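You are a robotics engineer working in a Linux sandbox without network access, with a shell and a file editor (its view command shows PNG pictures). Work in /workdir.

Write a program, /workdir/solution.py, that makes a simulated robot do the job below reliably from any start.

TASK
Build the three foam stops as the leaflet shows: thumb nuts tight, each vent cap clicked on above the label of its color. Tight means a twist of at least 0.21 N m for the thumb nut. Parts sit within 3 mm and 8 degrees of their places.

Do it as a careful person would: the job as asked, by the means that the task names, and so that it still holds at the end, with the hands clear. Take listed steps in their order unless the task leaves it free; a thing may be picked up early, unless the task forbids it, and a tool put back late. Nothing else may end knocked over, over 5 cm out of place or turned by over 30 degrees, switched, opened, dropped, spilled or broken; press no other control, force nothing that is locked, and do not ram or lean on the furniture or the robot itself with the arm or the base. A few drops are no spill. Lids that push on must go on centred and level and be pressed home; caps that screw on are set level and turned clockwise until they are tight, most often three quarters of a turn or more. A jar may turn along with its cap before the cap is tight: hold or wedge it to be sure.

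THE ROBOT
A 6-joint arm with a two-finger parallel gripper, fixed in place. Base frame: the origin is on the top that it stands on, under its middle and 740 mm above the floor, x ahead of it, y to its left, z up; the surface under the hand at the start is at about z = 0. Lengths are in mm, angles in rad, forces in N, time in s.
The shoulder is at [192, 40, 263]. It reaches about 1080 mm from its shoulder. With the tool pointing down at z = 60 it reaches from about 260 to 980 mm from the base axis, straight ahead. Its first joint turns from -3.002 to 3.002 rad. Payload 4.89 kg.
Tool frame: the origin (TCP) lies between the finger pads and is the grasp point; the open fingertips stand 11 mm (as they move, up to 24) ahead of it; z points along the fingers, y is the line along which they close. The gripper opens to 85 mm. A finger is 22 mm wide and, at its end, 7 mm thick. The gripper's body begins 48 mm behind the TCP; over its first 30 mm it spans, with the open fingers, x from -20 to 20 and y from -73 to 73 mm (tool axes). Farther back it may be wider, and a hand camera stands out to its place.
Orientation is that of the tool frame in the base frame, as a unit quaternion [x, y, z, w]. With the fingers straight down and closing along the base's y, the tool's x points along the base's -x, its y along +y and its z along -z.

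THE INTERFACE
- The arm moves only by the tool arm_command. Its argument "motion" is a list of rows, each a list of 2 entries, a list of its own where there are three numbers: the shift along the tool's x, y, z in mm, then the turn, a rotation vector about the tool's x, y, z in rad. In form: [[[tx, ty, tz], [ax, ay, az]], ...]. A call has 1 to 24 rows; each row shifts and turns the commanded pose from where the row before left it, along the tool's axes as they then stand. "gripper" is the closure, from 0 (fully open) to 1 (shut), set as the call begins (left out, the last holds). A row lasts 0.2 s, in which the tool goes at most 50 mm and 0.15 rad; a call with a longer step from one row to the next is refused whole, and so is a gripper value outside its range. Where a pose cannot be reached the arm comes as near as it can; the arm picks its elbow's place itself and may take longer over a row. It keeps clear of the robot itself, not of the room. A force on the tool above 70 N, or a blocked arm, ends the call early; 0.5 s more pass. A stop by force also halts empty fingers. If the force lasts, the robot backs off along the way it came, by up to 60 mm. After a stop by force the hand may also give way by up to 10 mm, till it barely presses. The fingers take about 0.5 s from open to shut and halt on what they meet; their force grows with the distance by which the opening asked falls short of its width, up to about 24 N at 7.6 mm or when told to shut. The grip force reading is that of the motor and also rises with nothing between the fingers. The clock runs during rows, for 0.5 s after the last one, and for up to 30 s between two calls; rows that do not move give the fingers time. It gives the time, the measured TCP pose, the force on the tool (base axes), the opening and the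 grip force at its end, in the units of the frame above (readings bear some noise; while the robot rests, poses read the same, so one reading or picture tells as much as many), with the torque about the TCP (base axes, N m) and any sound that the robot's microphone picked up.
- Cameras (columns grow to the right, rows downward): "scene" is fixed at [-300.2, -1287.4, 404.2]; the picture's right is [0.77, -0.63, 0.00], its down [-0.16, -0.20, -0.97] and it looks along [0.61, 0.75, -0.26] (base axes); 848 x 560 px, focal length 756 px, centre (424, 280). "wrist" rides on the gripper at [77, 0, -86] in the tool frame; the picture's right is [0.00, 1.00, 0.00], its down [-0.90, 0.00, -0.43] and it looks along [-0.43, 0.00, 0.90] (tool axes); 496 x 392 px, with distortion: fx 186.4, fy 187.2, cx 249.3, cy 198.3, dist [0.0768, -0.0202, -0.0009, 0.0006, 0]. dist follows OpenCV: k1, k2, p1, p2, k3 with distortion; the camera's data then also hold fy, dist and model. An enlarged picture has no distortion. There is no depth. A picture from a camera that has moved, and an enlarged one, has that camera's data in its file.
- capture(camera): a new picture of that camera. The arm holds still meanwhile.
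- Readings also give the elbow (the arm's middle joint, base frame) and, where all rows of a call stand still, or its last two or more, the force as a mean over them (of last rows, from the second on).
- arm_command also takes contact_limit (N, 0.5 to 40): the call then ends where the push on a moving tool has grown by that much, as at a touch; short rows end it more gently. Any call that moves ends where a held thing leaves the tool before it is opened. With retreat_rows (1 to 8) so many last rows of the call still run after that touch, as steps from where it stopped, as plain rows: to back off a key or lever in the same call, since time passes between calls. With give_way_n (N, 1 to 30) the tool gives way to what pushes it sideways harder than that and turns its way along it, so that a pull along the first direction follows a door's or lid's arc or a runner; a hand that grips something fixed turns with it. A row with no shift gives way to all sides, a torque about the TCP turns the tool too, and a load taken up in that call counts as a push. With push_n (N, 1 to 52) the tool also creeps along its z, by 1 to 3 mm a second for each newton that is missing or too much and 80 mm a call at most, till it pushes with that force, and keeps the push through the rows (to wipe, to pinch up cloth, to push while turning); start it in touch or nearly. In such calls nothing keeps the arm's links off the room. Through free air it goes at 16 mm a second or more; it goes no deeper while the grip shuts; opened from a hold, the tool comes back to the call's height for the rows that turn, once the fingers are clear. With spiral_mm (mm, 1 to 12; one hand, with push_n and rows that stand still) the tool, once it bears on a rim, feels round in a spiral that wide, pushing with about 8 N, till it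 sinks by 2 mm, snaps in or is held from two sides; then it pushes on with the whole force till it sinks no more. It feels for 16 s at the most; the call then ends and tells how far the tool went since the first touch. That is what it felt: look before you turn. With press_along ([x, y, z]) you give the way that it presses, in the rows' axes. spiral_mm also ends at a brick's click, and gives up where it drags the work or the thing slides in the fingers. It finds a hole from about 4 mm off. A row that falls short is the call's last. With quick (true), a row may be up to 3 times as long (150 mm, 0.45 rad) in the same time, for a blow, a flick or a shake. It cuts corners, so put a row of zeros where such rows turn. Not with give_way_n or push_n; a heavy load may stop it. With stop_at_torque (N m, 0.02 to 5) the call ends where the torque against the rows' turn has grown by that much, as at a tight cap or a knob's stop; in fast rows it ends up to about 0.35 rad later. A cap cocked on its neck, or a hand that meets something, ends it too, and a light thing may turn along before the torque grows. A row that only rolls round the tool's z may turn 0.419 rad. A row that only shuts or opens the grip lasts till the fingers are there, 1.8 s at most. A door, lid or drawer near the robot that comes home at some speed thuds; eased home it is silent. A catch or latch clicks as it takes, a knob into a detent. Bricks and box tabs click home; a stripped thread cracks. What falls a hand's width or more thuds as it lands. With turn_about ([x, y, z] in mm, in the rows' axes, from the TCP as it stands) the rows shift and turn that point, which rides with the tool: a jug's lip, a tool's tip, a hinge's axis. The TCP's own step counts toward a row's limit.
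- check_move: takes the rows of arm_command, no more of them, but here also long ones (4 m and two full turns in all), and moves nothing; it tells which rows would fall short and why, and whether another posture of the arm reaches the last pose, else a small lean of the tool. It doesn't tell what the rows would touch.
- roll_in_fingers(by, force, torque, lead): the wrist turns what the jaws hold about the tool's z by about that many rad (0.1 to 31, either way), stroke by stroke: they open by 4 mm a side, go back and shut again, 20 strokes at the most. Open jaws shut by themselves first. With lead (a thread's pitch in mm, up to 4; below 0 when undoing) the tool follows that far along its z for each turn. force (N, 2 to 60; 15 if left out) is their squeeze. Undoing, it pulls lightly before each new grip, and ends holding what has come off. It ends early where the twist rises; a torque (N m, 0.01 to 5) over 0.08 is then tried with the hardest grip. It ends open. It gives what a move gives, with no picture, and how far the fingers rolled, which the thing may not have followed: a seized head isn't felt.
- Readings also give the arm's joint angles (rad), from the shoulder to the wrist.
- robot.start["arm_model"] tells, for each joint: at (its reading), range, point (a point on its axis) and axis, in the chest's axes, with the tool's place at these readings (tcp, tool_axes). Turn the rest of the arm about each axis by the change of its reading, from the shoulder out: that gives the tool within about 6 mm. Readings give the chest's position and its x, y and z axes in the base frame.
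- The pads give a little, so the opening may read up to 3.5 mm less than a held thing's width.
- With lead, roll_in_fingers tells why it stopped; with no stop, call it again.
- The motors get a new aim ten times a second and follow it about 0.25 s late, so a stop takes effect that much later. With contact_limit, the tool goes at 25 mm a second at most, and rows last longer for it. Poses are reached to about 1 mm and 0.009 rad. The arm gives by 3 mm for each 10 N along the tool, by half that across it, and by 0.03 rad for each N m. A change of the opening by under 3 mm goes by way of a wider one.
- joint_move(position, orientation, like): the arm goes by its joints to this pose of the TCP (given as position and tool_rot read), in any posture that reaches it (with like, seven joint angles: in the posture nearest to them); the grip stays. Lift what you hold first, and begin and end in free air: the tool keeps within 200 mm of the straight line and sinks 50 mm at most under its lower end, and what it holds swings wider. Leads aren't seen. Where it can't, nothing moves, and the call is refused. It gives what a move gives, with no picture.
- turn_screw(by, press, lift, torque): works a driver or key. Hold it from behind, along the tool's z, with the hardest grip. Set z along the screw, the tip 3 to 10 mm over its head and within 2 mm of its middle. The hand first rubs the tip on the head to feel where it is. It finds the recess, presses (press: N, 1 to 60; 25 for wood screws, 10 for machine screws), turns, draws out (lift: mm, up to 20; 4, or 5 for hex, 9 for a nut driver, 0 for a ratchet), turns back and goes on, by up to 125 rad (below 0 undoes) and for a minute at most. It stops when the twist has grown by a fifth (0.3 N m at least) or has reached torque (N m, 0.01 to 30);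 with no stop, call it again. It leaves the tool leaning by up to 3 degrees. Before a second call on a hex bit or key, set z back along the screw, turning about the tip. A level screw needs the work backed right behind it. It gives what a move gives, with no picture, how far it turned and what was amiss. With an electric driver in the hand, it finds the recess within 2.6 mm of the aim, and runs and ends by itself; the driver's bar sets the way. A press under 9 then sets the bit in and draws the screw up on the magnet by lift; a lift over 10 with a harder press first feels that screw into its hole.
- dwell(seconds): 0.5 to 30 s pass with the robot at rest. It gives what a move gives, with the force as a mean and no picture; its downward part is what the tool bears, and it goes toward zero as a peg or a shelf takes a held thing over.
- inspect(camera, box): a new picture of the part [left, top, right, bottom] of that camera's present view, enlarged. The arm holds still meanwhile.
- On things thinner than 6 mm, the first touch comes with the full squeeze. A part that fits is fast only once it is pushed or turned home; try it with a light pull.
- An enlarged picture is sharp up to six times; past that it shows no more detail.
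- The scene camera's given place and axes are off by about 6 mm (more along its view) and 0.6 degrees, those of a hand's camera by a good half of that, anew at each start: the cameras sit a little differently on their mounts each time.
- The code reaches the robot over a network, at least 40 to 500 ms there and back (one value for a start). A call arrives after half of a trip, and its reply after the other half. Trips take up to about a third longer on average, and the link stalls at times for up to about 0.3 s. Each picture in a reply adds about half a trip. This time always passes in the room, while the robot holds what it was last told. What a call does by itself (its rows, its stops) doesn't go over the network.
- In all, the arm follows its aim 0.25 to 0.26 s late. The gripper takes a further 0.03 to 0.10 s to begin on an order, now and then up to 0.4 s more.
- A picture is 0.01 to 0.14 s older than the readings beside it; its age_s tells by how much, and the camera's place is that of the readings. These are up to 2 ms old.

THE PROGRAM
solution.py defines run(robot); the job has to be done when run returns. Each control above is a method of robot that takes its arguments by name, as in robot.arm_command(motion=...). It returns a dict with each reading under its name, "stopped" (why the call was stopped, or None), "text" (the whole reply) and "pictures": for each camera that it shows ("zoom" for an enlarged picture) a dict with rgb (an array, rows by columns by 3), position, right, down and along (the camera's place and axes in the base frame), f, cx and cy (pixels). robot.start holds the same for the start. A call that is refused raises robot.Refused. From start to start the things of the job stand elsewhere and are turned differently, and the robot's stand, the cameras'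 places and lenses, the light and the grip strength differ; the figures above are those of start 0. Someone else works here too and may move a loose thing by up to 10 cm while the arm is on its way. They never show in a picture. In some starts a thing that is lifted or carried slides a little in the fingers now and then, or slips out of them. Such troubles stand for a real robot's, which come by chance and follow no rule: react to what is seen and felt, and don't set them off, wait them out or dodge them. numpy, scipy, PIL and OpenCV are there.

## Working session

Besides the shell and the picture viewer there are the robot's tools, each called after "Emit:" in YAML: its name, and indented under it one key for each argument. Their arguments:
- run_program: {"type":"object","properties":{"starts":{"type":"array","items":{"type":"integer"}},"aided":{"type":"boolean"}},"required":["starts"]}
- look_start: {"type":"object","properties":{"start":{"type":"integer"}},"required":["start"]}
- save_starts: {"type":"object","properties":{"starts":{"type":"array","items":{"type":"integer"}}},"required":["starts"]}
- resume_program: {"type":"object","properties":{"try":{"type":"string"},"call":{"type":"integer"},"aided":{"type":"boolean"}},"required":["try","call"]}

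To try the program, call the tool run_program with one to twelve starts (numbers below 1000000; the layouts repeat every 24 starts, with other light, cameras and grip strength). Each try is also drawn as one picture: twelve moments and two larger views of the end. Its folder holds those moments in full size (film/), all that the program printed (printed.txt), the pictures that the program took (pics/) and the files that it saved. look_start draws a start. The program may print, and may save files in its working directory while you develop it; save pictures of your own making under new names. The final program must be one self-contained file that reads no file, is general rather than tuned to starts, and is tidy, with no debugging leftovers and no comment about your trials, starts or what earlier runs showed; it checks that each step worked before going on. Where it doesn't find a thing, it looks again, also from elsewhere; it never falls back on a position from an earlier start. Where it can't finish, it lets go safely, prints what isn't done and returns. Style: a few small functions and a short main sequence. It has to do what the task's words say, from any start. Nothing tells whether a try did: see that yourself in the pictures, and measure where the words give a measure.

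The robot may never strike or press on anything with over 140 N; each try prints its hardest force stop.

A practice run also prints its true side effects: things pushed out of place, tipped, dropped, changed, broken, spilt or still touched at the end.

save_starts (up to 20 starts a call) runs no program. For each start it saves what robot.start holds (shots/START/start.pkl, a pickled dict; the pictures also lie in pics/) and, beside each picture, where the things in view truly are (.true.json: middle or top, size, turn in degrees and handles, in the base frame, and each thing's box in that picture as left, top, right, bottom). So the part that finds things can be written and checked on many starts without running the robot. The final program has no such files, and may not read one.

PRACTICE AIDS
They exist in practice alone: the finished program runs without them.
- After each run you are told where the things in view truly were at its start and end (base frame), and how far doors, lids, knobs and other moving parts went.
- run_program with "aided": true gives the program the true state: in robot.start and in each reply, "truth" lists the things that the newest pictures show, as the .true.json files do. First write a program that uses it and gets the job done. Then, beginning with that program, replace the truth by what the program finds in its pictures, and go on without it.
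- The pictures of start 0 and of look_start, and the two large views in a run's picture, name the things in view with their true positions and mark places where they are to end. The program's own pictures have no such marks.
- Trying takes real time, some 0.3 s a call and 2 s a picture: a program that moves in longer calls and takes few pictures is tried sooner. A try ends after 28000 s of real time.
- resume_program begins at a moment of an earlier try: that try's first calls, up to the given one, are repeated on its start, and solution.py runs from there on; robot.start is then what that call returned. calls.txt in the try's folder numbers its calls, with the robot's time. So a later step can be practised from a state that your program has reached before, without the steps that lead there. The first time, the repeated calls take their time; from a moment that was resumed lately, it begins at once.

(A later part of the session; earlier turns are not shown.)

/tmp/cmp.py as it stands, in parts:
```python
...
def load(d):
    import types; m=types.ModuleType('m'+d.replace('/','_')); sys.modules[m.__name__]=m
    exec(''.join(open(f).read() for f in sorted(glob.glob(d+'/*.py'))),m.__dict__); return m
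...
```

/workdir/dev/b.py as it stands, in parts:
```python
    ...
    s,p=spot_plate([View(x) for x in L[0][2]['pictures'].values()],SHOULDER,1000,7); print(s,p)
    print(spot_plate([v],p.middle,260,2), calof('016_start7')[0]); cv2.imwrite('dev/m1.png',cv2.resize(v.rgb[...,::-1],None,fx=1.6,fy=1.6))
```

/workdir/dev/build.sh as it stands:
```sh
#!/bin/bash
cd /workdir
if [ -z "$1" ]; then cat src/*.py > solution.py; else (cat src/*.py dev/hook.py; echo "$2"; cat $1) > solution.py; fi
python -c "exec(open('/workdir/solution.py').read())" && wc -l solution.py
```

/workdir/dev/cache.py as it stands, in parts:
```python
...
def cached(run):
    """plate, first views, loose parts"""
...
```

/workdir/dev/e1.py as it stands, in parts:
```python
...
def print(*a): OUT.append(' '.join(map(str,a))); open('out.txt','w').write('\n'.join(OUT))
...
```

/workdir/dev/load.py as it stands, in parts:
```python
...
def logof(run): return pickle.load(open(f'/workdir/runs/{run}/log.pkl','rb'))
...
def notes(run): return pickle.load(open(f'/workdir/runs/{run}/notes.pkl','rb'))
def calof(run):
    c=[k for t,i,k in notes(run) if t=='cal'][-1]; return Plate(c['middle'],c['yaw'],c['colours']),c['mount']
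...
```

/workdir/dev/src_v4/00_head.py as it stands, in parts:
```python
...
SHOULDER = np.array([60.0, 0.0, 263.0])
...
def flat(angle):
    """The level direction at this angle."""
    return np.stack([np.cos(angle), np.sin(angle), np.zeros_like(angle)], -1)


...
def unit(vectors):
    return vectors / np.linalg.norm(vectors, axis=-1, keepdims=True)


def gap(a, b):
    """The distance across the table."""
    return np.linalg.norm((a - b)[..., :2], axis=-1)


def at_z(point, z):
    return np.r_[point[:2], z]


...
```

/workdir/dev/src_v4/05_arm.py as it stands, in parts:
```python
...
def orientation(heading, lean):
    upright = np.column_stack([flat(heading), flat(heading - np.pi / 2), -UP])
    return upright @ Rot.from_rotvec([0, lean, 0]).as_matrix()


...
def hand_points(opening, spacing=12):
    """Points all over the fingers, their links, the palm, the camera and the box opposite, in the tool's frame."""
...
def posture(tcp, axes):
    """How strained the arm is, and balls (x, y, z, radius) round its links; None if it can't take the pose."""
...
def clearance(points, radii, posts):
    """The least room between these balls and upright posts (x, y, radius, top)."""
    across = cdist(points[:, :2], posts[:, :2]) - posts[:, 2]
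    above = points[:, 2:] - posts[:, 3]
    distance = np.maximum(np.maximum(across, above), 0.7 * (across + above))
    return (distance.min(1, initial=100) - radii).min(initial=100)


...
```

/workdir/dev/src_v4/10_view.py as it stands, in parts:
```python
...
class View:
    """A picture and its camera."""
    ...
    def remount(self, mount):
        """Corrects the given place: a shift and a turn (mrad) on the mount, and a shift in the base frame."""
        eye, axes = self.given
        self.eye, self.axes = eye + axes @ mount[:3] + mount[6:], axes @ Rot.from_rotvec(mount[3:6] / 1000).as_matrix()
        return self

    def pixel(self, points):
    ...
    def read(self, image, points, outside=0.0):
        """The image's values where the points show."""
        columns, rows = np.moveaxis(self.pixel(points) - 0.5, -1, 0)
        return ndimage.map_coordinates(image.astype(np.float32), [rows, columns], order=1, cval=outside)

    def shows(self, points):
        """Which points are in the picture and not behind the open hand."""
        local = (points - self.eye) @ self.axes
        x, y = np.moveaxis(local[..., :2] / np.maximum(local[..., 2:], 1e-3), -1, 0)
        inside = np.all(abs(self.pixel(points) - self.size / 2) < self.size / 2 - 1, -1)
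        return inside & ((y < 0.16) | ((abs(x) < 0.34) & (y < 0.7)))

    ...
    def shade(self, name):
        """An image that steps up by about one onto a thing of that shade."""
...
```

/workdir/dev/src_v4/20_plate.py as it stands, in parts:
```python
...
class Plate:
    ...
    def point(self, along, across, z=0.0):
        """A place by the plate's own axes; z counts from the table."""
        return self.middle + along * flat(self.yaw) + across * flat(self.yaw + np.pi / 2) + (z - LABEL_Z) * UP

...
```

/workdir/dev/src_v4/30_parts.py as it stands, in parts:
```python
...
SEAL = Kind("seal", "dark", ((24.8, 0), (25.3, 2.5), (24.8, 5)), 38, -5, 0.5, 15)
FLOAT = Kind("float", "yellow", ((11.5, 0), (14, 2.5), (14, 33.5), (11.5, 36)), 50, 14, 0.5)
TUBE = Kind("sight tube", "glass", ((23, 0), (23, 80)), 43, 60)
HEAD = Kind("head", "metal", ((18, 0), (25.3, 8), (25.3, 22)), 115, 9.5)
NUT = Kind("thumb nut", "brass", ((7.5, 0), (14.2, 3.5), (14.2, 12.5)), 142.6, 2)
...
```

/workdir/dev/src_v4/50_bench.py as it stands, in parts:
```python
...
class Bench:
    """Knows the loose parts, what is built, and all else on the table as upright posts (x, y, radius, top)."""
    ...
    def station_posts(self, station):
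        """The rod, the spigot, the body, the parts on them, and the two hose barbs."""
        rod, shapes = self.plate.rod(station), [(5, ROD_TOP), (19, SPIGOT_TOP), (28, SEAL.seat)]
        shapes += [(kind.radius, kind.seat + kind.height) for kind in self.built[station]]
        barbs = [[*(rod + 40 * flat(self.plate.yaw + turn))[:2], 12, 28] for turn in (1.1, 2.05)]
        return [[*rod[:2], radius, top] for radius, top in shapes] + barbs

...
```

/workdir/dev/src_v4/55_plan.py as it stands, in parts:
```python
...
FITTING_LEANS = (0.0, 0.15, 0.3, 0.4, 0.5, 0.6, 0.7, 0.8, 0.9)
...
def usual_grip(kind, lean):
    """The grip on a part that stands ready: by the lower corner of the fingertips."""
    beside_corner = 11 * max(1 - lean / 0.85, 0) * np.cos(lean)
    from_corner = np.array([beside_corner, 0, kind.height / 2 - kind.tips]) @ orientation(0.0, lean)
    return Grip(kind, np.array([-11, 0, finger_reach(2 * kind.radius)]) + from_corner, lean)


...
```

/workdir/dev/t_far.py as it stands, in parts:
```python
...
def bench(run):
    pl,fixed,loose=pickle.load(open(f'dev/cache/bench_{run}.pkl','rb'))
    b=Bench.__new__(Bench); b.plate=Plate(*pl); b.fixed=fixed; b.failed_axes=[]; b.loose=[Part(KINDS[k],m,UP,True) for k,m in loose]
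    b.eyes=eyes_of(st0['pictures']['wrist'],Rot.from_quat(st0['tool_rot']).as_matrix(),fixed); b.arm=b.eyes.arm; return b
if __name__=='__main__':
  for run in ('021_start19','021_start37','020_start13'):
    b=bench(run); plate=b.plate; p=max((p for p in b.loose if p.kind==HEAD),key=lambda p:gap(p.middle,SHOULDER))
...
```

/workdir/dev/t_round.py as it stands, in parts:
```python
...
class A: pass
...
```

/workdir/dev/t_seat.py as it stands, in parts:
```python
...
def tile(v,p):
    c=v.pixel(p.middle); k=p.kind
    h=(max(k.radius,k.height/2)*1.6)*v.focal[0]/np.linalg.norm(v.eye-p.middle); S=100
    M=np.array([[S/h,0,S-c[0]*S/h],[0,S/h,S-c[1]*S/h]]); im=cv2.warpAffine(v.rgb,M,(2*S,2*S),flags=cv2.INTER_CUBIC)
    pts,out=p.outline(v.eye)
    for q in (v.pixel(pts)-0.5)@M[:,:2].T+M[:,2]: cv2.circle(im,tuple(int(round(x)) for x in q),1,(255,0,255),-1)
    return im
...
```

Emit:
run_program:
  starts: [355,349,379,403]
  aided: true

```text
start 355: the program ran to its end; ended at 1376 s after 690 calls; force stops 0; side effects: none; picture: runs/029_start355/film.png
truly, at the start (base frame, mm): chamber seal middle [894.0, -250.0, 18.0], turned -41.0 degrees; float middle [479.0, 96.0, 18.0], turned -146.0 degrees; sight tube middle [423.0, 156.0, 40.0], turned -70.0 degrees; chamber head middle [585.0, -544.0, 11.0], turned -43.0 degrees; chamber seal middle [946.0, -297.0, 18.0], turned -41.0 degrees; float middle [598.0, 61.0, 18.0], turned 144.0 degrees; sight tube middle [648.0, -81.0, 40.0], turned -62.0 degrees; chamber head middle [755.0, -219.0, 11.0], turned 18.0 degrees; chamber seal middle [999.0, -343.0, 18.0], turned -41.0 degrees; float middle [516.0, 6.0, 18.0], turned 153.0 degrees; sight tube middle [316.0, -64.0, 40.0], turned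 17.0 degrees; chamber head middle [1056.0, -126.0, 11.0], turned -82.0 degrees; thumb nut middle [749.0, -402.0, 7.0], turned 140.0 degrees; orange vent cap middle [453.0, -355.0, 10.0], turned 38.0 degrees; thumb nut middle [717.0, -336.0, 7.0], turned 128.0 degrees; green vent cap middle [594.0, -17.0, 10.0], turned -119.0 degrees
truly, at the end (base frame, mm): chamber seal middle [501.0, -139.0, 40.0], turned -124.0 degrees; float middle [500.0, -140.0, 68.0], turned -118.0 degrees; sight tube middle [500.0, -140.0, 83.0], turned -108.0 degrees; chamber head middle [570.0, -209.0, 126.0], turned -21.0 degrees; chamber seal middle [570.0, -209.0, 40.0], turned -124.0 degrees; float middle [638.0, -278.0, 68.0], turned 167.0 degrees; sight tube middle [638.0, -278.0, 83.0], turned -77.0 degrees; chamber head middle [501.0, -139.0, 126.0], turned 9.0 degrees; chamber seal middle [639.0, -278.0, 40.0], turned 109.0 degrees; float middle [569.0, -209.0, 68.0], turned -168.0 degrees; sight tube middle [570.0, -208.0, 83.0], turned 25.0 degrees; chamber head middle [638.0, -278.0, 126.0], turned 24.0 degrees; thumb nut middle [569.0, -208.0, 143.0], turned 105.0 degrees; orange vent cap middle [500.0, -139.0, 166.0], turned 62.0 degrees; thumb nut middle [500.0, -139.0, 143.0], turned 133.0 degrees; green vent cap middle [569.0, -208.0, 166.0], turned -142.0 degrees
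head, foam stop 3: a pose was out of reach
head, foam stop 3: a pose was out of reach
The three foam stops are built.

start 349: the program ran to its end; ended at 1512 s after 730 calls; force stops 0; side effects: none; picture: runs/029_start349/film.png
truly, at the start (base frame, mm): chamber seal middle [870.0, 413.0, 18.0], turned -10.0 degrees; float middle [464.0, 316.0, 18.0], turned 100.0 degrees; sight tube middle [501.0, 381.0, 40.0], turned -19.0 degrees; chamber head middle [630.0, 373.0, 11.0], turned -43.0 degrees; chamber seal middle [939.0, 401.0, 18.0], turned -10.0 degrees; float middle [331.0, 361.0, 18.0], turned 176.0 degrees; sight tube middle [395.0, 348.0, 40.0], turned -83.0 degrees; chamber head middle [866.0, 308.0, 11.0], turned 82.0 degrees; chamber seal middle [1008.0, 389.0, 18.0], turned -10.0 degrees; float middle [181.0, 514.0, 18.0], turned -42.0 degrees; sight tube middle [246.0, 127.0, 40.0], turned 87.0 degrees; chamber head middle [866.0, 581.0, 11.0], turned 10.0 degrees; thumb nut middle [755.0, 86.0, 7.0], turned -156.0 degrees; orange vent cap middle [401.0, 170.0, 10.0], turned -171.0 degrees; thumb nut middle [617.0, 112.0, 7.0], turned -8.0 degrees; green vent cap middle [572.0, 288.0, 10.0], turned -16.0 degrees
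truly, at the end (base frame, mm): chamber seal middle [503.0, 205.0, 40.0], turned -100.0 degrees; float middle [697.0, 205.0, 68.0], turned 78.0 degrees; sight tube middle [697.0, 205.0, 83.0], turned -41.0 degrees; chamber head middle [502.0, 205.0, 126.0], turned -58.0 degrees; chamber seal middle [600.0, 205.0, 40.0], turned -106.0 degrees; float middle [601.0, 206.0, 68.0], turned 124.0 degrees; sight tube middle [503.0, 205.0, 83.0], turned -105.0 degrees; chamber head middle [600.0, 205.0, 126.0], turned 75.0 degrees; chamber seal middle [699.0, 205.0, 40.0], turned 140.0 degrees; float middle [503.0, 205.0, 68.0], turned -51.0 degrees; sight tube middle [600.0, 205.0, 83.0], turned 95.0 degrees; chamber head middle [698.0, 206.0, 126.0], turned 108.0 degrees; thumb nut middle [698.0, 205.0, 143.0], turned -172.0 degrees; orange vent cap middle [502.0, 205.0, 166.0], turned -171.0 degrees; thumb nut middle [502.0, 205.0, 143.0], turned -125.0 degrees; green vent cap middle [600.0, 205.0, 166.0], turned -74.0 degrees
float, foam stop 1: the fingers missed it
head, foam stop 3: a pose was out of reach
The three foam stops are built.

start 379: the program ran to its end; ended at 884 s after 396 calls; force stops 0; side effects: none; picture: runs/029_start379/film.png
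truly, at the start (base frame, mm): chamber seal middle [894.0, -250.0, 18.0], turned -41.0 degrees; float middle [479.0, 96.0, 18.0], turned -146.0 degrees; sight tube middle [423.0, 156.0, 40.0], turned -70.0 degrees; chamber head middle [585.0, -544.0, 11.0], turned -43.0 degrees; chamber seal middle [946.0, -297.0, 18.0], turned -41.0 degrees; float middle [598.0, 61.0, 18.0], turned 144.0 degrees; sight tube middle [648.0, -81.0, 40.0], turned -62.0 degrees; chamber head middle [755.0, -219.0, 11.0], turned 18.0 degrees; chamber seal middle [999.0, -343.0, 18.0], turned -41.0 degrees; float middle [516.0, 6.0, 18.0], turned 153.0 degrees; sight tube middle [316.0, -64.0, 40.0], turned 17.0 degrees; chamber head middle [1056.0, -126.0, 11.0], turned -82.0 degrees; thumb nut middle [749.0, -402.0, 7.0], turned 140.0 degrees; orange vent cap middle [453.0, -355.0, 10.0], turned 38.0 degrees; thumb nut middle [717.0, -336.0, 7.0], turned 128.0 degrees; green vent cap middle [594.0, -17.0, 10.0], turned -119.0 degrees
truly, at the end (base frame, mm): chamber seal middle [500.0, -139.0, 41.0], turned -123.0 degrees; float middle [501.0, -139.0, 68.0], turned -118.0 degrees; sight tube middle [501.0, -139.0, 83.0], turned -115.0 degrees; chamber head middle [569.0, -208.0, 126.0], turned -28.0 degrees; chamber seal middle [570.0, -209.0, 41.0], turned -123.0 degrees; float middle [639.0, -278.0, 68.0], turned 167.0 degrees; sight tube middle [639.0, -277.0, 83.0], turned -77.0 degrees; chamber head middle [501.0, -139.0, 126.0], turned 10.0 degrees; chamber seal middle [638.0, -278.0, 41.0], turned 110.0 degrees; float middle [569.0, -208.0, 68.0], turned -169.0 degrees; sight tube middle [570.0, -208.0, 83.0], turned 25.0 degrees; chamber head middle [1033.0, -114.0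, 11.0], turned -8.0 degrees; thumb nut middle [749.0, -402.0, 7.0], turned 140.0 degrees; orange vent cap middle [453.0, -355.0, 10.0], turned 38.0 degrees; thumb nut middle [717.0, -336.0, 7.0], turned 128.0 degrees; green vent cap middle [594.0, -17.0, 10.0], turned -119.0 degrees
head, foam stop 3: a pose was out of reach
head, foam stop 3: a pose was out of reach
head, foam stop 3: stopped in row 11: the held thing left the tool
head, foam stop 3: a pose was out of reach
Stopped: the head could not be put on. Not done: head on foam stop 3, thumb nut on foam stop 1, thumb nut on foam stop 2, thumb nut on foam stop 3, orange vent cap on foam stop 1, green vent cap on foam stop 2, red vent cap on foam stop 3.

start 403: the program ran to its end; ended at 1000 s after 444 calls; force stops 0; side effects: none; picture: runs/029_start403/film.png
truly, at the start (base frame, mm): chamber seal middle [894.0, -250.0, 18.0], turned -41.0 degrees; float middle [479.0, 96.0, 18.0], turned -146.0 degrees; sight tube middle [423.0, 156.0, 40.0], turned -70.0 degrees; chamber head middle [585.0, -544.0, 11.0], turned -43.0 degrees; chamber seal middle [946.0, -297.0, 18.0], turned -41.0 degrees; float middle [598.0, 61.0, 18.0], turned 144.0 degrees; sight tube middle [648.0, -81.0, 40.0], turned -62.0 degrees; chamber head middle [755.0, -219.0, 11.0], turned 18.0 degrees; chamber seal middle [999.0, -343.0, 18.0], turned -41.0 degrees; float middle [516.0, 6.0, 18.0], turned 153.0 degrees; sight tube middle [316.0, -64.0, 40.0], turned 17.0 degrees; chamber head middle [1056.0, -126.0, 11.0], turned -82.0 degrees; thumb nut middle [749.0, -402.0, 7.0], turned 140.0 degrees; orange vent cap middle [453.0, -355.0, 10.0], turned 38.0 degrees; thumb nut middle [717.0, -336.0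, 7.0], turned 128.0 degrees; green vent cap middle [594.0, -17.0, 10.0], turned -119.0 degrees
truly, at the end (base frame, mm): chamber seal middle [500.0, -139.0, 41.0], turned -124.0 degrees; float middle [500.0, -140.0, 68.0], turned -118.0 degrees; sight tube middle [501.0, -140.0, 83.0], turned -115.0 degrees; chamber head middle [570.0, -209.0, 126.0], turned -22.0 degrees; chamber seal middle [569.0, -208.0, 41.0], turned -124.0 degrees; float middle [639.0, -278.0, 68.0], turned 175.0 degrees; sight tube middle [639.0, -278.0, 83.0], turned -77.0 degrees; chamber head middle [500.0, -140.0, 126.0], turned 10.0 degrees; chamber seal middle [639.0, -278.0, 41.0], turned 109.0 degrees; float middle [570.0, -208.0, 68.0], turned -169.0 degrees; sight tube middle [570.0, -209.0, 83.0], turned 25.0 degrees; chamber head middle [1055.0, -126.0, 11.0], turned -82.0 degrees; thumb nut middle [749.0, -402.0, 7.0], turned 140.0 degrees; orange vent cap middle [453.0, -355.0, 10.0], turned 38.0 degrees; thumb nut middle [717.0, -336.0, 7.0], turned 128.0 degrees; green vent cap middle [594.0, -17.0, 10.0], turned -119.0 degrees
seal, foam stop 1: it hung above its seat
head, foam stop 3: a pose was out of reach
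head, foam stop 3: a pose was out of reach
head, foam stop 3: a pose was out of reach
head, foam stop 3: a pose was out of reach
Stopped: the head could not be put on. Not done: head on foam stop 3, thumb nut on foam stop 1, thumb nut on foam stop 2, thumb nut on foam stop 3, orange vent cap on foam stop 1, green vent cap on foam stop 2, red vent cap on foam stop 3.
```

```bash
cd /workdir && dev/build.sh; for s in 355 349 379 403; do echo "=== $s"; awk '/== head 2/{f=1} f' runs/029_start$s/out.txt | awk '/== thumb nut/{exit} 1' | grep -v "   fit" | cut -c1-260 | head -40; done
```

```text
1351 solution.py
=== 355
[292 605s] == head 2 [1055.2 -126.9   11. ] [38. 34.] [142.  34.] short 0.00
[293 611s]    ! arm_command out of reach, approached as far as the arm can: row 24 (row 24: joint 3 at its end (1 is at the shoulder); short by 12.0 mm and 0.035 rad) [ 0.5 -0.4 -0.3]
[293 611s]    SETBACK pick a pose was out of reach
[332 704s] survey 16 views 7 of 7 []
[332 704s] == head 2 [1055.2 -126.9   11. ] [38. 34.] [142.  34.] short 0.00
[340 731s]    held [ 0.2 -0.  -0.7] opening 50.40
[341 733s]    ! arm_command out of reach, approached as far as the arm can: row 7 (row 7: joint 3 at its end (1 is at the shoulder); short by 44.0 mm and 0.0 rad) [ 1.   0.2 -0.6]
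[341 733s]    SETBACK carry a pose was out of reach
[345 746s]    ! arm_command stopped in row 15: the force on the tool changed by as much as was asked; the commanded pose now lies on the row's line, as far along as the tool got [0.  0.5 0.2]
[345 746s]    NOTE letting go true-est [ 0.  -0.5 -0.3] tilt 0
[347 749s]    NOTE set down [ 468.2 -491.    11. ] [-0.  0. 10.]
[384 838s] survey 16 views 7 of 7 [('head', [467.0, -491.0, 11.0], [0.0, 0.0, 1.0])]
[392 870s]    NOTE posture head 3 [ 467.  -490.9   11. ] [ 0.  0. 10.] 0.83 true-est [-0.  -0.1  0. ] tilt 0
[392 870s] == head 2 [ 467.  -490.9   11. ] [120.   0.] [142.   0.] short 0.00
[401 887s]    held [ 0.5 -0.   1.2] opening 50.70
[405 896s]    sink over 1.80 in hand true-est [-0.3  0.4  0.2] tilt 0
=== 349
[355 786s] == head 2 [865.7 581.5  10.9] [90. 40.] [-172.   40.] short 0.00
[359 798s]    ! arm_command stopped in row 2: the force on the tool changed by as much as was asked; the commanded pose now lies on the row's line, as far along as the tool got [-1.   0.3  0.4]
[360 800s]    ! arm_command stopped in row 1: the force on the tool changed by as much as was asked; the commanded pose now lies on the row's line, as far along as the tool got [ 0.1 -0.9 -0.4]
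[361 802s]    ! arm_command stopped in row 1: the force on the tool changed by as much as was asked; the commanded pose now lies on the row's line, as far along as the tool got [-0.1 -0.2  0.1]
[362 803s]    ! arm_command stopped in row 1: the force on the tool changed by as much as was asked; the commanded pose now lies on the row's line, as far along as the tool got [ 0.2  0.5 -0.9]
[363 805s]    ! arm_command stopped in row 1: the force on the tool changed by as much as was asked; the commanded pose now lies on the row's line, as far along as the tool got [-0.5  0.4  1. ]
[364 806s]    ! arm_command stopped in row 1: the force on the tool changed by as much as was asked; the commanded pose now lies on the row's line, as far along as the tool got [-0.1  0.8  0.6]
[365 808s]    ! arm_command stopped in row 1: the force on the tool changed by as much as was asked; the commanded pose now lies on the row's line, as far along as the tool got [ 0.1  0.  -1.1]
[366 809s]    ! arm_command stopped in row 1: the force on the tool changed by as much as was asked; the commanded pose now lies on the row's line, as far along as the tool got [-0.4  0.2 -0.1]
[367 810s]    ! arm_command stopped in row 1: the force on the tool changed by as much as was asked; the commanded pose now lies on the row's line, as far along as the tool got [ 0.4  0.  -0.1]
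[368 812s]    ! arm_command stopped in row 1: the force on the tool changed by as much as was asked; the commanded pose now lies on the row's line, as far along as the tool got [-0.2 -0.2 -0.2]
[369 813s]    ! arm_command stopped in row 1: the force on the tool changed by as much as was asked; the commanded pose now lies on the row's line, as far along as the tool got [-0.3  0.1 -0.1]
[370 815s]    ! arm_command stopped in row 1: the force on the tool changed by as much as was asked; the commanded pose now lies on the row's line, as far along as the tool got [-0.2  0.1  0.1]
[371 817s]    ! arm_command stopped in row 1: the force on the tool changed by as much as was asked; the commanded pose now lies on the row's line, as far along as the tool got [ 0.4  0.  -0.8]
[375 823s]    held [-0.  -0.  -0.3] opening 50.10
[376 825s]    ! arm_command out of reach, approached as far as the arm can: row 7 (row 7: joint 3 at its end (1 is at the shoulder); short by 11.0 mm and 0.0 rad) [-0.2 -0.7 -0.5]
[376 825s]    SETBACK carry a pose was out of reach
[380 837s]    ! arm_command stopped in row 12: the force on the tool changed by as much as was asked; the commanded pose now lies on the row's line, as far along as the tool got [0.7 0.  0.2]
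[380 837s]    NOTE letting go true-est [ 0.1 -0.2  0.8] tilt 0
[382 840s]    NOTE set down [664.4 -33.8  10.9] [ 0.  0. 10.]
[419 934s] survey 16 views 7 of 7 [('head', [665.0, -33.0, 11.0], [0.0, 0.0, 1.0])]
[427 966s]    NOTE posture head 3 [665.5 -33.7  11. ] [-0.  0. 10.] 0.92 true-est [-0.5 -0.3  0. ] tilt 0
[427 966s] == head 2 [665.5 -33.7  11. ] [165.   0.] [-172.    0.] short 0.00
[434 982s]    held [-0.6 -0.   1.2] opening 50.00
[439 992s]    sink over 1.94 in hand true-est [0.2 0.3 0.2] tilt 0
=== 379
[299 623s] == head 2 [1055.8 -125.9   10.7] [38. 34.] [142.  34.] short 0.00
[300 629s]    ! arm_command out of reach, approached as far as the arm can: row 24 (row 24: joint 3 at its end (1 is at the shoulder); short by 13.0 mm and 0.035 rad) [-0.4  0.1 -0.7]
[300 629s]    SETBACK pick a pose was out of reach
[339 724s] survey 16 views 7 of 7 []
[339 724s] == head 2 [1055.8 -125.9   10.7] [38. 34.] [142.  34.] short 0.00
[347 750s]    held [-0.1 -0.   0.3] opening 50.90
[348 752s]    ! arm_command out of reach, approached as far as the arm can: row 7 (row 7: joint 3 at its end (1 is at the shoulder); short by 33.0 mm and 0.0 rad) [-0.6  0.2 -0.3]
[348 752s]    SETBACK carry a pose was out of reach
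[349 755s]    ! arm_command heard: thud|stopped in row 11: the held thing left the tool; the commanded pose is now the measured one [-0.7 -1.8  0.7]
[349 755s]    SETBACK carry stopped in row 11: the held thing left the tool
[387 845s] survey 16 views 7 of 7 [('head', [1035.0, -113.0, 11.0], [-0.0, -0.0, -1.0])]
[392 873s]    NOTE posture head 2 [1033.3 -113.3   11. ] [  0.   0. -10.] 0.90 true-est [-0.3 -0.7  0. ] tilt 180
[392 873s]    NOTE right head [1033.3 -113.3   11. ] [  0.   0. -10.] [ 4.   0.  13.5] upright at 139.89 [-128.  -40.] down 49.89
[393 880s]    ! arm_command out of reach, approached as far as the arm can: row 22 (row 22: joint 3 at its end (1 is at the shoulder); short by 9.0 mm and 0.035 rad) [-0.7 -0.4 -0.3]
[393 880s]    SETBACK pick a pose was out of reach
[396 884s]    ! arm_command out of reach, approached as far as the arm can: row 2 (row 2: joint 3 at its end (1 is at the shoulder); short by 9.0 mm and 0.0 rad) [-0.4 -0.4  0.5]
=== 403
[309 665s] == head 2 [1055.8 -126.6   11.1] [38. 34.] [142.  34.] short 0.00
[310 672s]    ! arm_command out of reach, approached as far as the arm can: row 24 (row 24: joint 3 at its end (1 is at the shoulder); short by 12.0 mm and 0.035 rad) [-1.  -0.6 -0.7]
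[310 672s]    SETBACK pick a pose was out of reach
[349 762s] survey 16 views 7 of 7 []
[349 762s] == head 2 [1055.8 -126.6   11.1] [38. 34.] [142.  34.] short 0.00
[351 772s]    ! arm_command out of reach, approached as far as the arm can: row 5 (row 5: joint 3 at its end (1 is at the shoulder); short by 7.0 mm and 0.0 rad) [0.  0.2 0.7]
[351 772s]    SETBACK pick a pose was out of reach
[390 863s] survey 16 views 7 of 7 []
[390 863s] == head 2 [1055.8 -126.6   11.1] [23. 29.] [142.  29.] short 0.00
[392 873s]    ! arm_command out of reach, approached as far as the arm can: row 3 (row 3: joint 3 at its end (1 is at the shoulder); short by 10.0 mm and 0.0 rad) [-0.4 -0.2 -0.3]
[392 873s]    SETBACK pick a pose was out of reach
[430 960s] survey 16 views 7 of 7 []
[430 960s] == head 2 [1055.8 -126.6   11.1] [38. 34.] [142.  34.] short 0.00
[438 982s]    held [-0.3 -0.   0.1] opening 51.00
[439 985s]    ! arm_command out of reach, approached as far as the arm can: row 7 (row 7: joint 3 at its end (1 is at the shoulder); short by 42.0 mm and 0.0 rad) [-0.1 -0.6 -0.6]
[439 985s]    SETBACK carry a pose was out of reach
[440 994s]    ! arm_command stopped in row 6: the force on the tool changed by as much as was asked; the commanded pose now lies on the row's line, as far along as the tool got [ 0.  -0.1  0.4]
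[441 996s]    ! arm_command stopped in row 1: the force on the tool changed by as much as was asked; the commanded pose now lies on the row's line, as far along as the tool got [-0.1 -0.4  0.2]
[441 996s]    NOTE letting go true-est [-0.2 -0.3  0.1] tilt 0
[444 1000s]    ! arm_command out of reach, approached as far as the arm can: row 2 (row 2: joint 3 at its end (1 is at the shoulder); short by 13.0 mm and 0.0 rad) [-0.2  0.2 -0.7]
```

```bash
cd /workdir && cat dev/t_round.py | head -30; cat > dev/mkbench.py <<'E'
import sys; sys.path.insert(0,'dev')
from cache import *
# caches plate, fixed posts and true loose parts of a traced run
for run in sys.argv[1:]:
    plate,mount=calof(run); F=[k['fixed'] for t,i,k in notes(run) if t=='survey']
    L=logof(run); i1=[i for t,i,k in notes(run) if t=='cal'][-1]
    W=[View(r['pictures']['wrist']).remount(mount) for n,k,r in L[:i1+1] if n=='capture' and 'wrist' in r['pictures']][1:]
    e=A(); e.arm=A(); b=Bench(e,plate,W)
    pickle.dump(((plate.middle,plate.yaw,plate.colours),[v.__dict__ for v in W],[(p.kind.name,p.middle) for p in b.loose]),open(f'dev/cache/{run}.pkl','wb'))
    pickle.dump(((plate.middle,plate.yaw,plate.colours),F[0],[(p.kind.name,p.middle) for p in b.loose]),open(f'dev/cache/bench_{run}.pkl','wb'))
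    pickle.dump(F,open(f'dev/cache/fixed_{run}.pkl','wb'))
    names={}
    for i,(n,k,r) in enumerate(L):
        for t in r.get('truth') or []: 
            if t['name'] not in KN: names.setdefault(t['name'],[]).append((i,t['centre'],t.get('size'),t['yaw']))
    print(run,len(W),len(b.loose),len(F),{n:(v[0],v[-1]) for n,v in names.items() if 'leaf' in n or 'stand' in n},list(names))
    del L
E
python dev/mkbench.py 029_start355 029_start349 029_start379 029_start403
```

```text
import sys; sys.path.insert(0,'dev')
from u import *
class A: pass
def eyes_of(lens,axes0,fixed):
    arm=Arm.__new__(Arm); arm.tall=fixed[fixed[:,3]>150]
    def travel(t,a,**k): arm.tcp,arm.axes=t,a
    arm.travel=travel
    e=Eyes.__new__(Eyes); e.arm=arm; e.mount=np.zeros(9); e.lens=lens; e.held=axes0.T@View(lens).axes
    e.close=lambda p:e.foresee(arm.tcp,arm.axes); return e
def show(e,b,p,posts,tag):
    t=time.time(); V=e.round_about(p,posts); print(tag,p.middle.round(),[(v.eye-p.middle)[:2].round().astype(int).tolist() for v in V],'%.1fs'%(time.time()-t))
if __name__=='__main__':
    lens=logof('019_start26')[0][2]['pictures']['wrist']; ax0=Rot.from_quat(logof('019_start26')[0][2]['tool_rot']).as_matrix()
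    plate,mount,fixed,loose=pickle.load(open('/tmp/b13.pkl','rb'))
    b=Bench.__new__(Bench); b.plate=plate; b.fixed=fixed; b.loose=[]; b.built=[[SEAL,FLOAT,TUBE,HEAD]]*2+[[SEAL,FLOAT,TUBE]]
    e=eyes_of(lens,ax0,fixed)
    for k,m in loose: show(e,b,Part(KINDS[k],m,UP),b.posts(),k[-5:])
    for a,c in ((-46,71),(52,60),(0,0),(0,110),(140,47)): show(e,b,Part.standing(NUT,plate.point(a,c,4)),b.posts(),'plate')
    for k in (SEAL,TUBE,CAPS['red']):
        for s in (0,2): show(e,b,b.on_station(k,s,k.seat),b.posts(but_station=s),'rod '+k.name[-4:])
029_start355 32 18 3 {} []
029_start349 32 18 3 {} []
029_start379 32 18 3 {} []
029_start403 32 18 4 {} []
```

```bash
cd /workdir && sed -i "s/for run in ('021_start19','021_start37','020_start13'):/for run in sys.argv[1:]:/" dev/t_far.py && python dev/t_far.py 029_start355 029_start349 029_start379 029_start403; python - <<'E'
import cv2,glob,numpy as np
for s in (349,):
    F=sorted(glob.glob(f'/workdir/runs/029_start{s}/film/*.png')); a=cv2.imread(F[0]); b=cv2.imread(F[-1])
    F=sorted(glob.glob(f'/workdir/runs/028_start{s}/film/*.png')); c=cv2.imread(F[-1])
    cv2.imwrite('/workdir/dev/m2.png',np.hstack([cv2.addWeighted(a,.5,b,.5,0),cv2.addWeighted(a,.5,c,.5,0)]))
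E
```

```text
029_start355 [1055. -127.   11.] [286. 448.] r 1003.0
 leaflet along -208.0 208.0 across 324.0 516.0
  0.3 -
  0.4 -
  0.5 cost 61 coarse 70 heading rel 70.0 strain 3.1 hand -2 links [42. 52. 42. 31.  7.] put 0
  0.6 cost 37 coarse 37 heading rel 82.0 strain 3.3 hand -2 links [42. 30. 42. 50. 22.] put 0
  0.7 cost 38 coarse 48 heading rel 87.0 strain 3.3 hand 2 links [42. 11. 42. 50. 30.] put 0
  0.8 cost 78 coarse 80 heading rel 87.0 strain 2.7 hand 2 links [42. -4. 42. 50. 29.] put 0
  0.9 -
  1.0 -
029_start349 [866. 582.  11.] [265. 423.] r 994.0
 leaflet along -208.0 208.0 across 312.0 516.0
  0.3 -
  0.4 -
  0.5 cost 87 coarse 87 heading rel 75.0 strain 2.8 hand -1 links [42. 45. 42. 50. -3.] put 0
  0.6 cost 60 coarse 65 heading rel 85.0 strain 3.1 hand -2 links [42. 24. 42. 50.  8.] put 0
  0.7 cost 57 coarse 57 heading rel 90.0 strain 3.2 hand -1 links [42.  8. 42. 50. 16.] put 0
  0.8 cost 81 coarse inf heading rel 95.0 strain 3.7 hand 1 links [42. -3. 42. 50. 25.] put 0
  0.9 -
  1.0 -
029_start379 [1056. -126.   11.] [287. 449.] r 1004.0
 leaflet along -208.0 208.0 across 324.0 516.0
  0.3 -
  0.4 -
  0.5 cost 59 coarse 66 heading rel 70.0 strain 3.1 hand -1 links [42. 52. 42. 31.  7.] put 0
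  0.6 cost 36 coarse 36 heading rel 82.0 strain 3.4 hand -1 links [42. 29. 42. 50. 23.] put 0
  0.7 cost 36 coarse 48 heading rel 87.0 strain 3.4 hand 3 links [42. 11. 42. 50. 30.] put 0
  0.8 cost 78 coarse 83 heading rel 72.0 strain 0.8 hand -1 links [42. -1. 42. 50.  3.] put 0
  0.9 -
  1.0 -
029_start403 [1056. -127.   11.] [286. 449.] r 1004.0
 leaflet along -208.0 208.0 across 324.0 516.0
  0.3 -
  0.4 -
  0.5 cost 62 coarse 70 heading rel 70.0 strain 3.1 hand -2 links [42. 52. 42. 31.  7.] put 0
  0.6 cost 37 coarse 37 heading rel 82.0 strain 3.4 hand -2 links [42. 29. 42. 50. 22.] put 0
  0.7 cost 39 coarse 48 heading rel 87.0 strain 3.4 hand 2 links [42. 11. 42. 50. 30.] put 0
  0.8 cost 79 coarse 81 heading rel 72.0 strain 0.8 hand -1 links [42. -1. 42. 50.  2.] put 0
  0.9 -
  1.0 -
```

View /workdir/dev/m2.png

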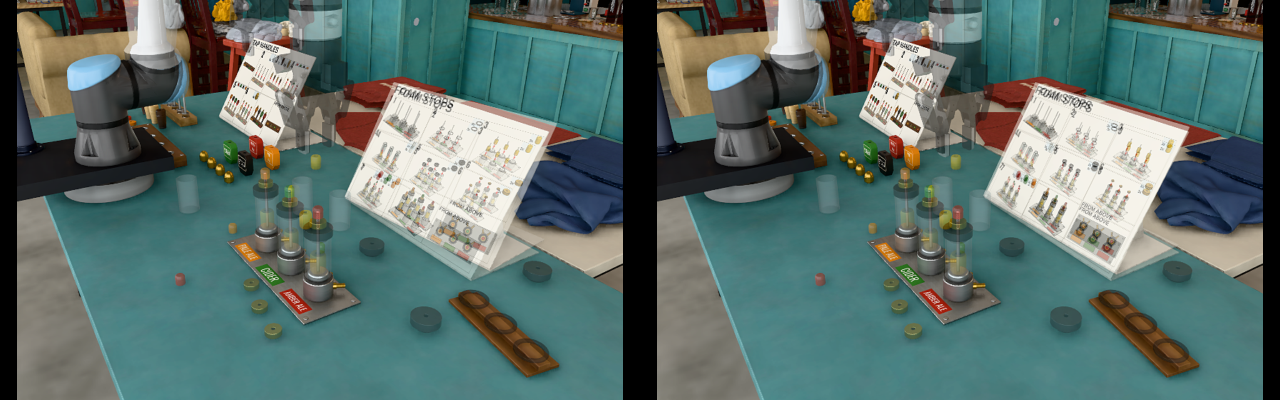

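```bash
cd /workdir && cat > dev/t_leaf.py <<'E'
import sys; sys.path.insert(0,'dev')
from cache import *
run=sys.argv[1]; plate,W,L=cached(run); fixed=pickle.load(open(f'dev/cache/fixed_{run}.pkl','rb'))[0]
pc=lambda x:np.array([(x-plate.middle)@flat(plate.yaw+a) for a in (0,np.pi/2)])
q=pc(fixed[:,:3]*[1,1,0]); m=(q[1]>280)&(q[0]>150)&(q[0]<240)
for c in range(300,520,12):
    k=m&(abs(q[1]-c)<2.1)
    if k.any(): print(c,q[0][k].max().round(),fixed[k,3].max().round(),end=' | ')
tgt=plate.point(205,400,130); ims=[]
best=sorted(range(len(W)),key=lambda i:np.linalg.norm(W[i].pixel(tgt)-[248,120])+1e4*(not W[i].shows(tgt)))[:6]
for i in best:
    v=W[i]; im=cv2.resize(v.rgb[...,::-1],None,fx=2,fy=2,interpolation=cv2.INTER_CUBIC)[:560]
    for p in fixed[m]: cv2.circle(im,tuple((2*v.pixel(np.r_[p[:2],p[3]])).astype(int)),1,(0,0,255),-1)
    cv2.putText(im,f'{i} {pc(v.eye).round()}',(5,25),0,.8,(0,255,255),2); ims.append(im)
cv2.imwrite('dev/m1.png',np.vstack([np.hstack(ims[i:i+2]) for i in (0,2,4)]))
E
python dev/t_leaf.py 029_start349
```

```text
312 204.0 42.0 | 324 208.0 62.0 | 336 208.0 83.0 | 348 208.0 103.0 | 360 208.0 123.0 | 372 208.0 144.0 | 384 208.0 164.0 | 396 208.0 185.0 | 408 208.0 205.0 | 420 208.0 225.0 | 432 208.0 246.0 | 444 208.0 266.0 | 456 208.0 270.0 | 468 208.0 270.0 | 480 208.0 270.0 | 492 208.0 270.0 | 504 208.0 270.0 | 
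```

View /workdir/dev/m1.png

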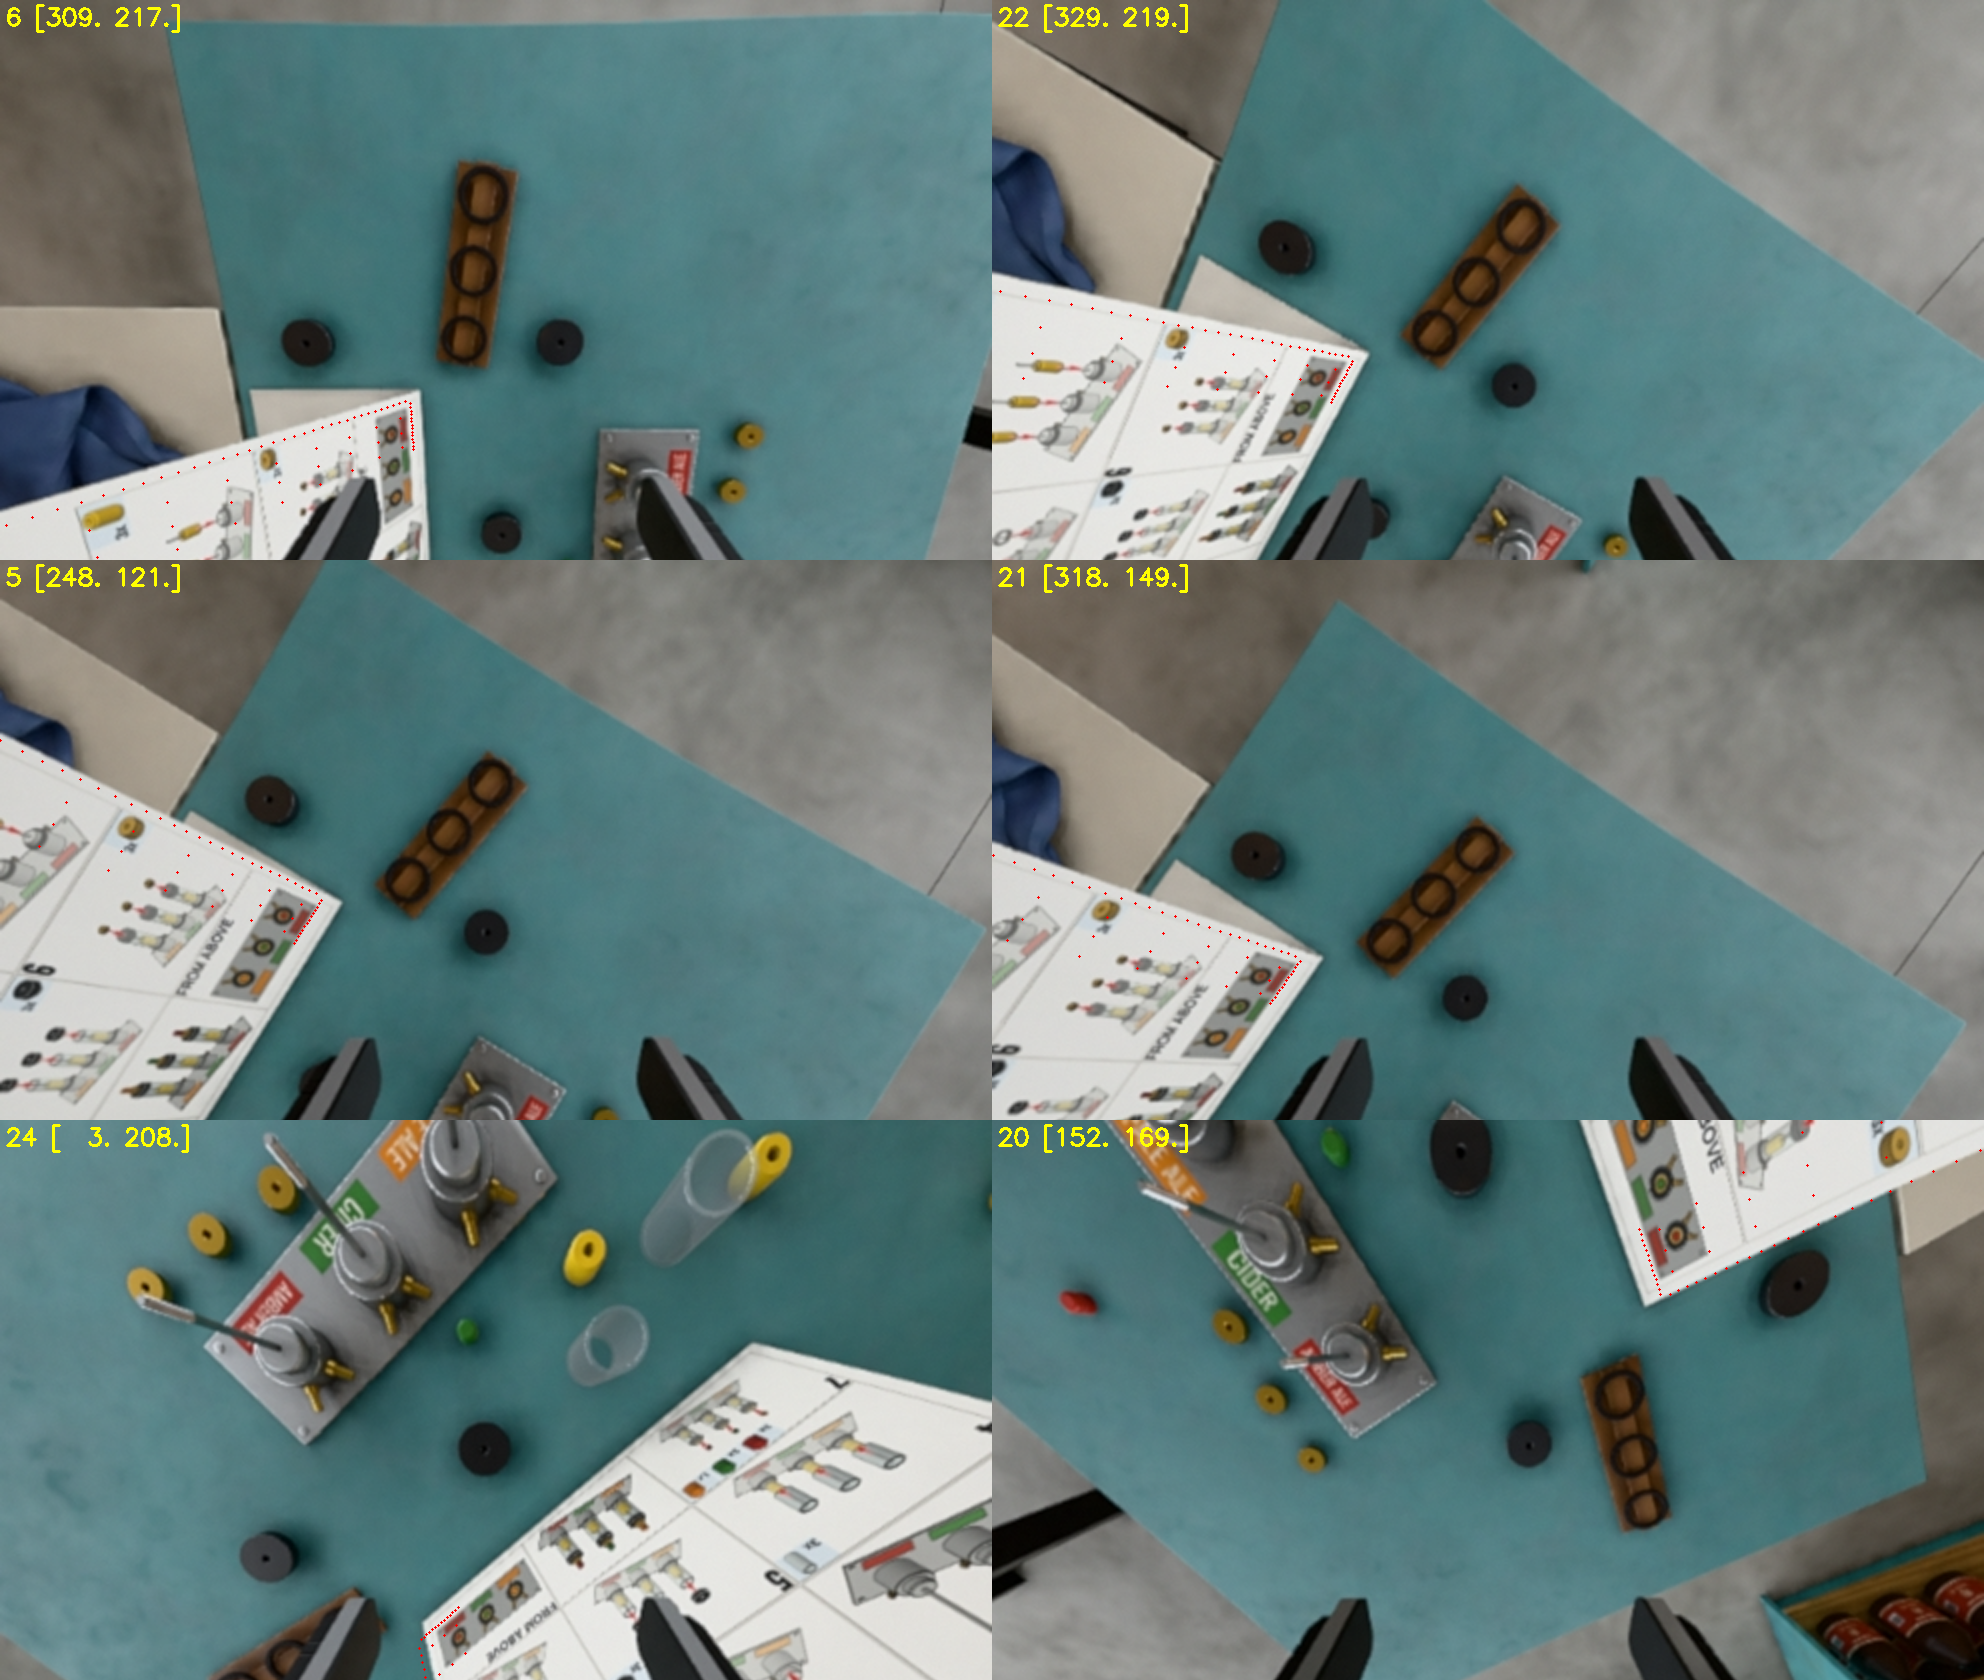

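```bash
cd /workdir && cat > dev/t_leaf2.py <<'E'
import sys; sys.path.insert(0,'dev')
from cache import *
# fits the leaflet's board (a sloping rectangle) to the paper masks of the tour
for run in sys.argv[1:]:
    plate,W,L=cached(run)
    M=[ndimage.binary_fill_holes(v.shade('paper')) for v in W]; T=[v.shade('table') for v in W]
    def edge(x,n=25):
        a,c,slope=x; h=np.linspace(15,200,n)[:,None]
        side=plate.point(a,c+h/slope,h); front=plate.point(np.linspace(-150,190,n)[:,None],c,np.full((n,1),3.))
        return np.vstack([side,front]),np.vstack([np.tile(flat(plate.yaw),(n,1)),np.tile(-flat(plate.yaw+np.pi/2),(n,1))])
    G=[cv2.GaussianBlur(np.float32(v.rgb.min(2))/255,(0,0),1) for v in W]
    def score(x):
        p,o=edge(x); return -sum(((v.read(g,p-2*o)-v.read(g,p+2*o))*v.shows(p+3*o)*v.shows(p-3*o)).sum() for v,g in zip(W,G))
    best=min(product(range(206,222,2),range(296,330,3),(1.6,1.8,2,2.2)),key=score)
    from scipy.optimize import minimize
    x=minimize(score,best,method='Nelder-Mead').x
    def top(h):
        p=lambda h:plate.point(np.linspace(-150,190,20)[:,None],x[1]+h/x[2],np.full((20,1),h))
        return sum(((v.read(g,p(h-3.))-v.read(g,p(h+3.)))*v.shows(p(h+4.))*v.shows(p(h-4.))).sum() for v,g in zip(W,G))
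    print(run,x.round(2).tolist(),'top',max(range(200,320,2),key=top))
E
python dev/t_leaf2.py 029_start349 029_start355 020_start14
```

```text
029_start349 [210.84, 309.61, 1.84] top 240
029_start355 [210.75, 309.58, 1.84] top 216
020_start14 [210.28, 309.64, 1.86] top 250
```

```bash
cd /workdir && cat > dev/t_leaf3.py <<'E'
import sys; sys.path.insert(0,'dev')
from t_far import *
def board(plate,P):
    """signed distance to the leaflet as a solid wedge"""
    a=(P-plate.middle)@flat(plate.yaw); c=(P-plate.middle)@flat(plate.yaw+np.pi/2); z=P[:,2]
    n=unit(np.array([-1.84,1])); d=np.stack([abs(a)-211,(c-309)*n[0]+z*n[1],z-263,c-456],1)
    return np.where(d.max(1)>0,np.hypot(np.maximum(d[:,0],0),np.maximum(d[:,1:].max(1),0)),d.max(1))
def truth_clear(plate,tcp,ax,opening):
    po=posture(tcp,ax)
    if not po: return None
    B=po[1]; return board(plate,tcp+hand_points(opening)@ax.T).min(),(board(plate,B[:,:3])-B[:,3]).min()
def setup(run):
    b=bench(run); p=max((p for p in b.loose if p.kind==HEAD),key=lambda p:gap(p.middle,SHOULDER))
    b.loose=[q for q in b.loose if q.kind==NUT or 'cap' in q.kind.name]+[p]; b.built=[[SEAL,FLOAT,TUBE,HEAD]]*2+[[SEAL,FLOAT,TUBE]]; return b,p
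if __name__=='__main__':
  for run in sys.argv[1:]:
    b,p=setup(run); st=np.vstack([b.station_posts(s) for s in range(3)])
    for off,op in ((0,66.6),(-5,66.6),(-13,85),(13,85)):
        R=[]
        for l in FITTING_LEANS:
            g=usual_grip(HEAD,l)
            for h in np.arange(30,130,2.5):
                ax=orientation(b.plate.yaw+np.radians(h),l); tcp=p.middle-ax@(g.middle+[0,off,0]); c=truth_clear(b.plate,tcp,ax,op)
                if c and posture(at_z(tcp,225),ax):
                    B=posture(tcp,ax)[1]; s=clearance(B[:,:3],B[:,3],st); R.append((min(*c,s),l,h,*c,s))
        print(run,off,[np.round(r,1).tolist() for r in sorted(R)[-3:]])
E
python dev/t_leaf3.py 029_start349 029_start355
```

```text
029_start349 0 [[-15.6, 0.8, 90.0, -15.6, 27.7, -8.5], [-13.8, 0.8, 92.5, -13.8, 31.1, -5.5], [-12.0, 0.8, 95.0, -12.0, 34.4, -3.5]]
029_start349 -5 [[-13.2, 0.7, 87.5, -13.2, 25.8, 5.9], [-10.6, 0.8, 90.0, -10.6, 31.7, -8.1], [-8.8, 0.8, 92.5, -8.8, 35.0, -5.8]]
029_start349 -13 [[-11.7, 0.7, 85.0, -11.7, 29.6, 3.8], [-10.5, 0.8, 87.5, -9.6, 34.9, -10.5], [-10.1, 0.8, 90.0, -7.1, 38.3, -10.1]]
029_start349 13 [[-29.6, 0.8, 97.5, -29.6, 28.2, -0.1], [-28.9, 0.9, 97.5, -28.9, 31.6, -10.6], [-27.2, 0.9, 100.0, -27.2, 35.2, -9.2]]
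029_start355 0 [[-3.0, 0.8, 85.0, -3.0, 27.5, -2.8], [-2.4, 0.7, 85.0, -2.4, 27.1, 12.2], [1.2, 0.7, 87.5, 1.2, 30.9, 11.2]]
029_start355 -5 [[-0.8, 0.7, 82.5, -0.8, 28.3, 11.1], [2.6, 0.7, 85.0, 2.6, 32.1, 9.9], [6.2, 0.7, 87.5, 6.2, 35.8, 8.4]]
029_start355 -13 [[1.1, 0.6, 77.5, 1.1, 29.8, 25.9], [2.7, 0.7, 80.0, 2.7, 32.4, 8.7], [6.3, 0.7, 82.5, 6.3, 36.2, 7.3]]
029_start355 13 [[-11.6, 0.8, 92.5, -11.6, 27.7, 3.2], [-10.5, 0.8, 95.0, -10.5, 31.9, 1.7], [-9.2, 0.8, 97.5, -9.2, 36.1, -0.6]]
```

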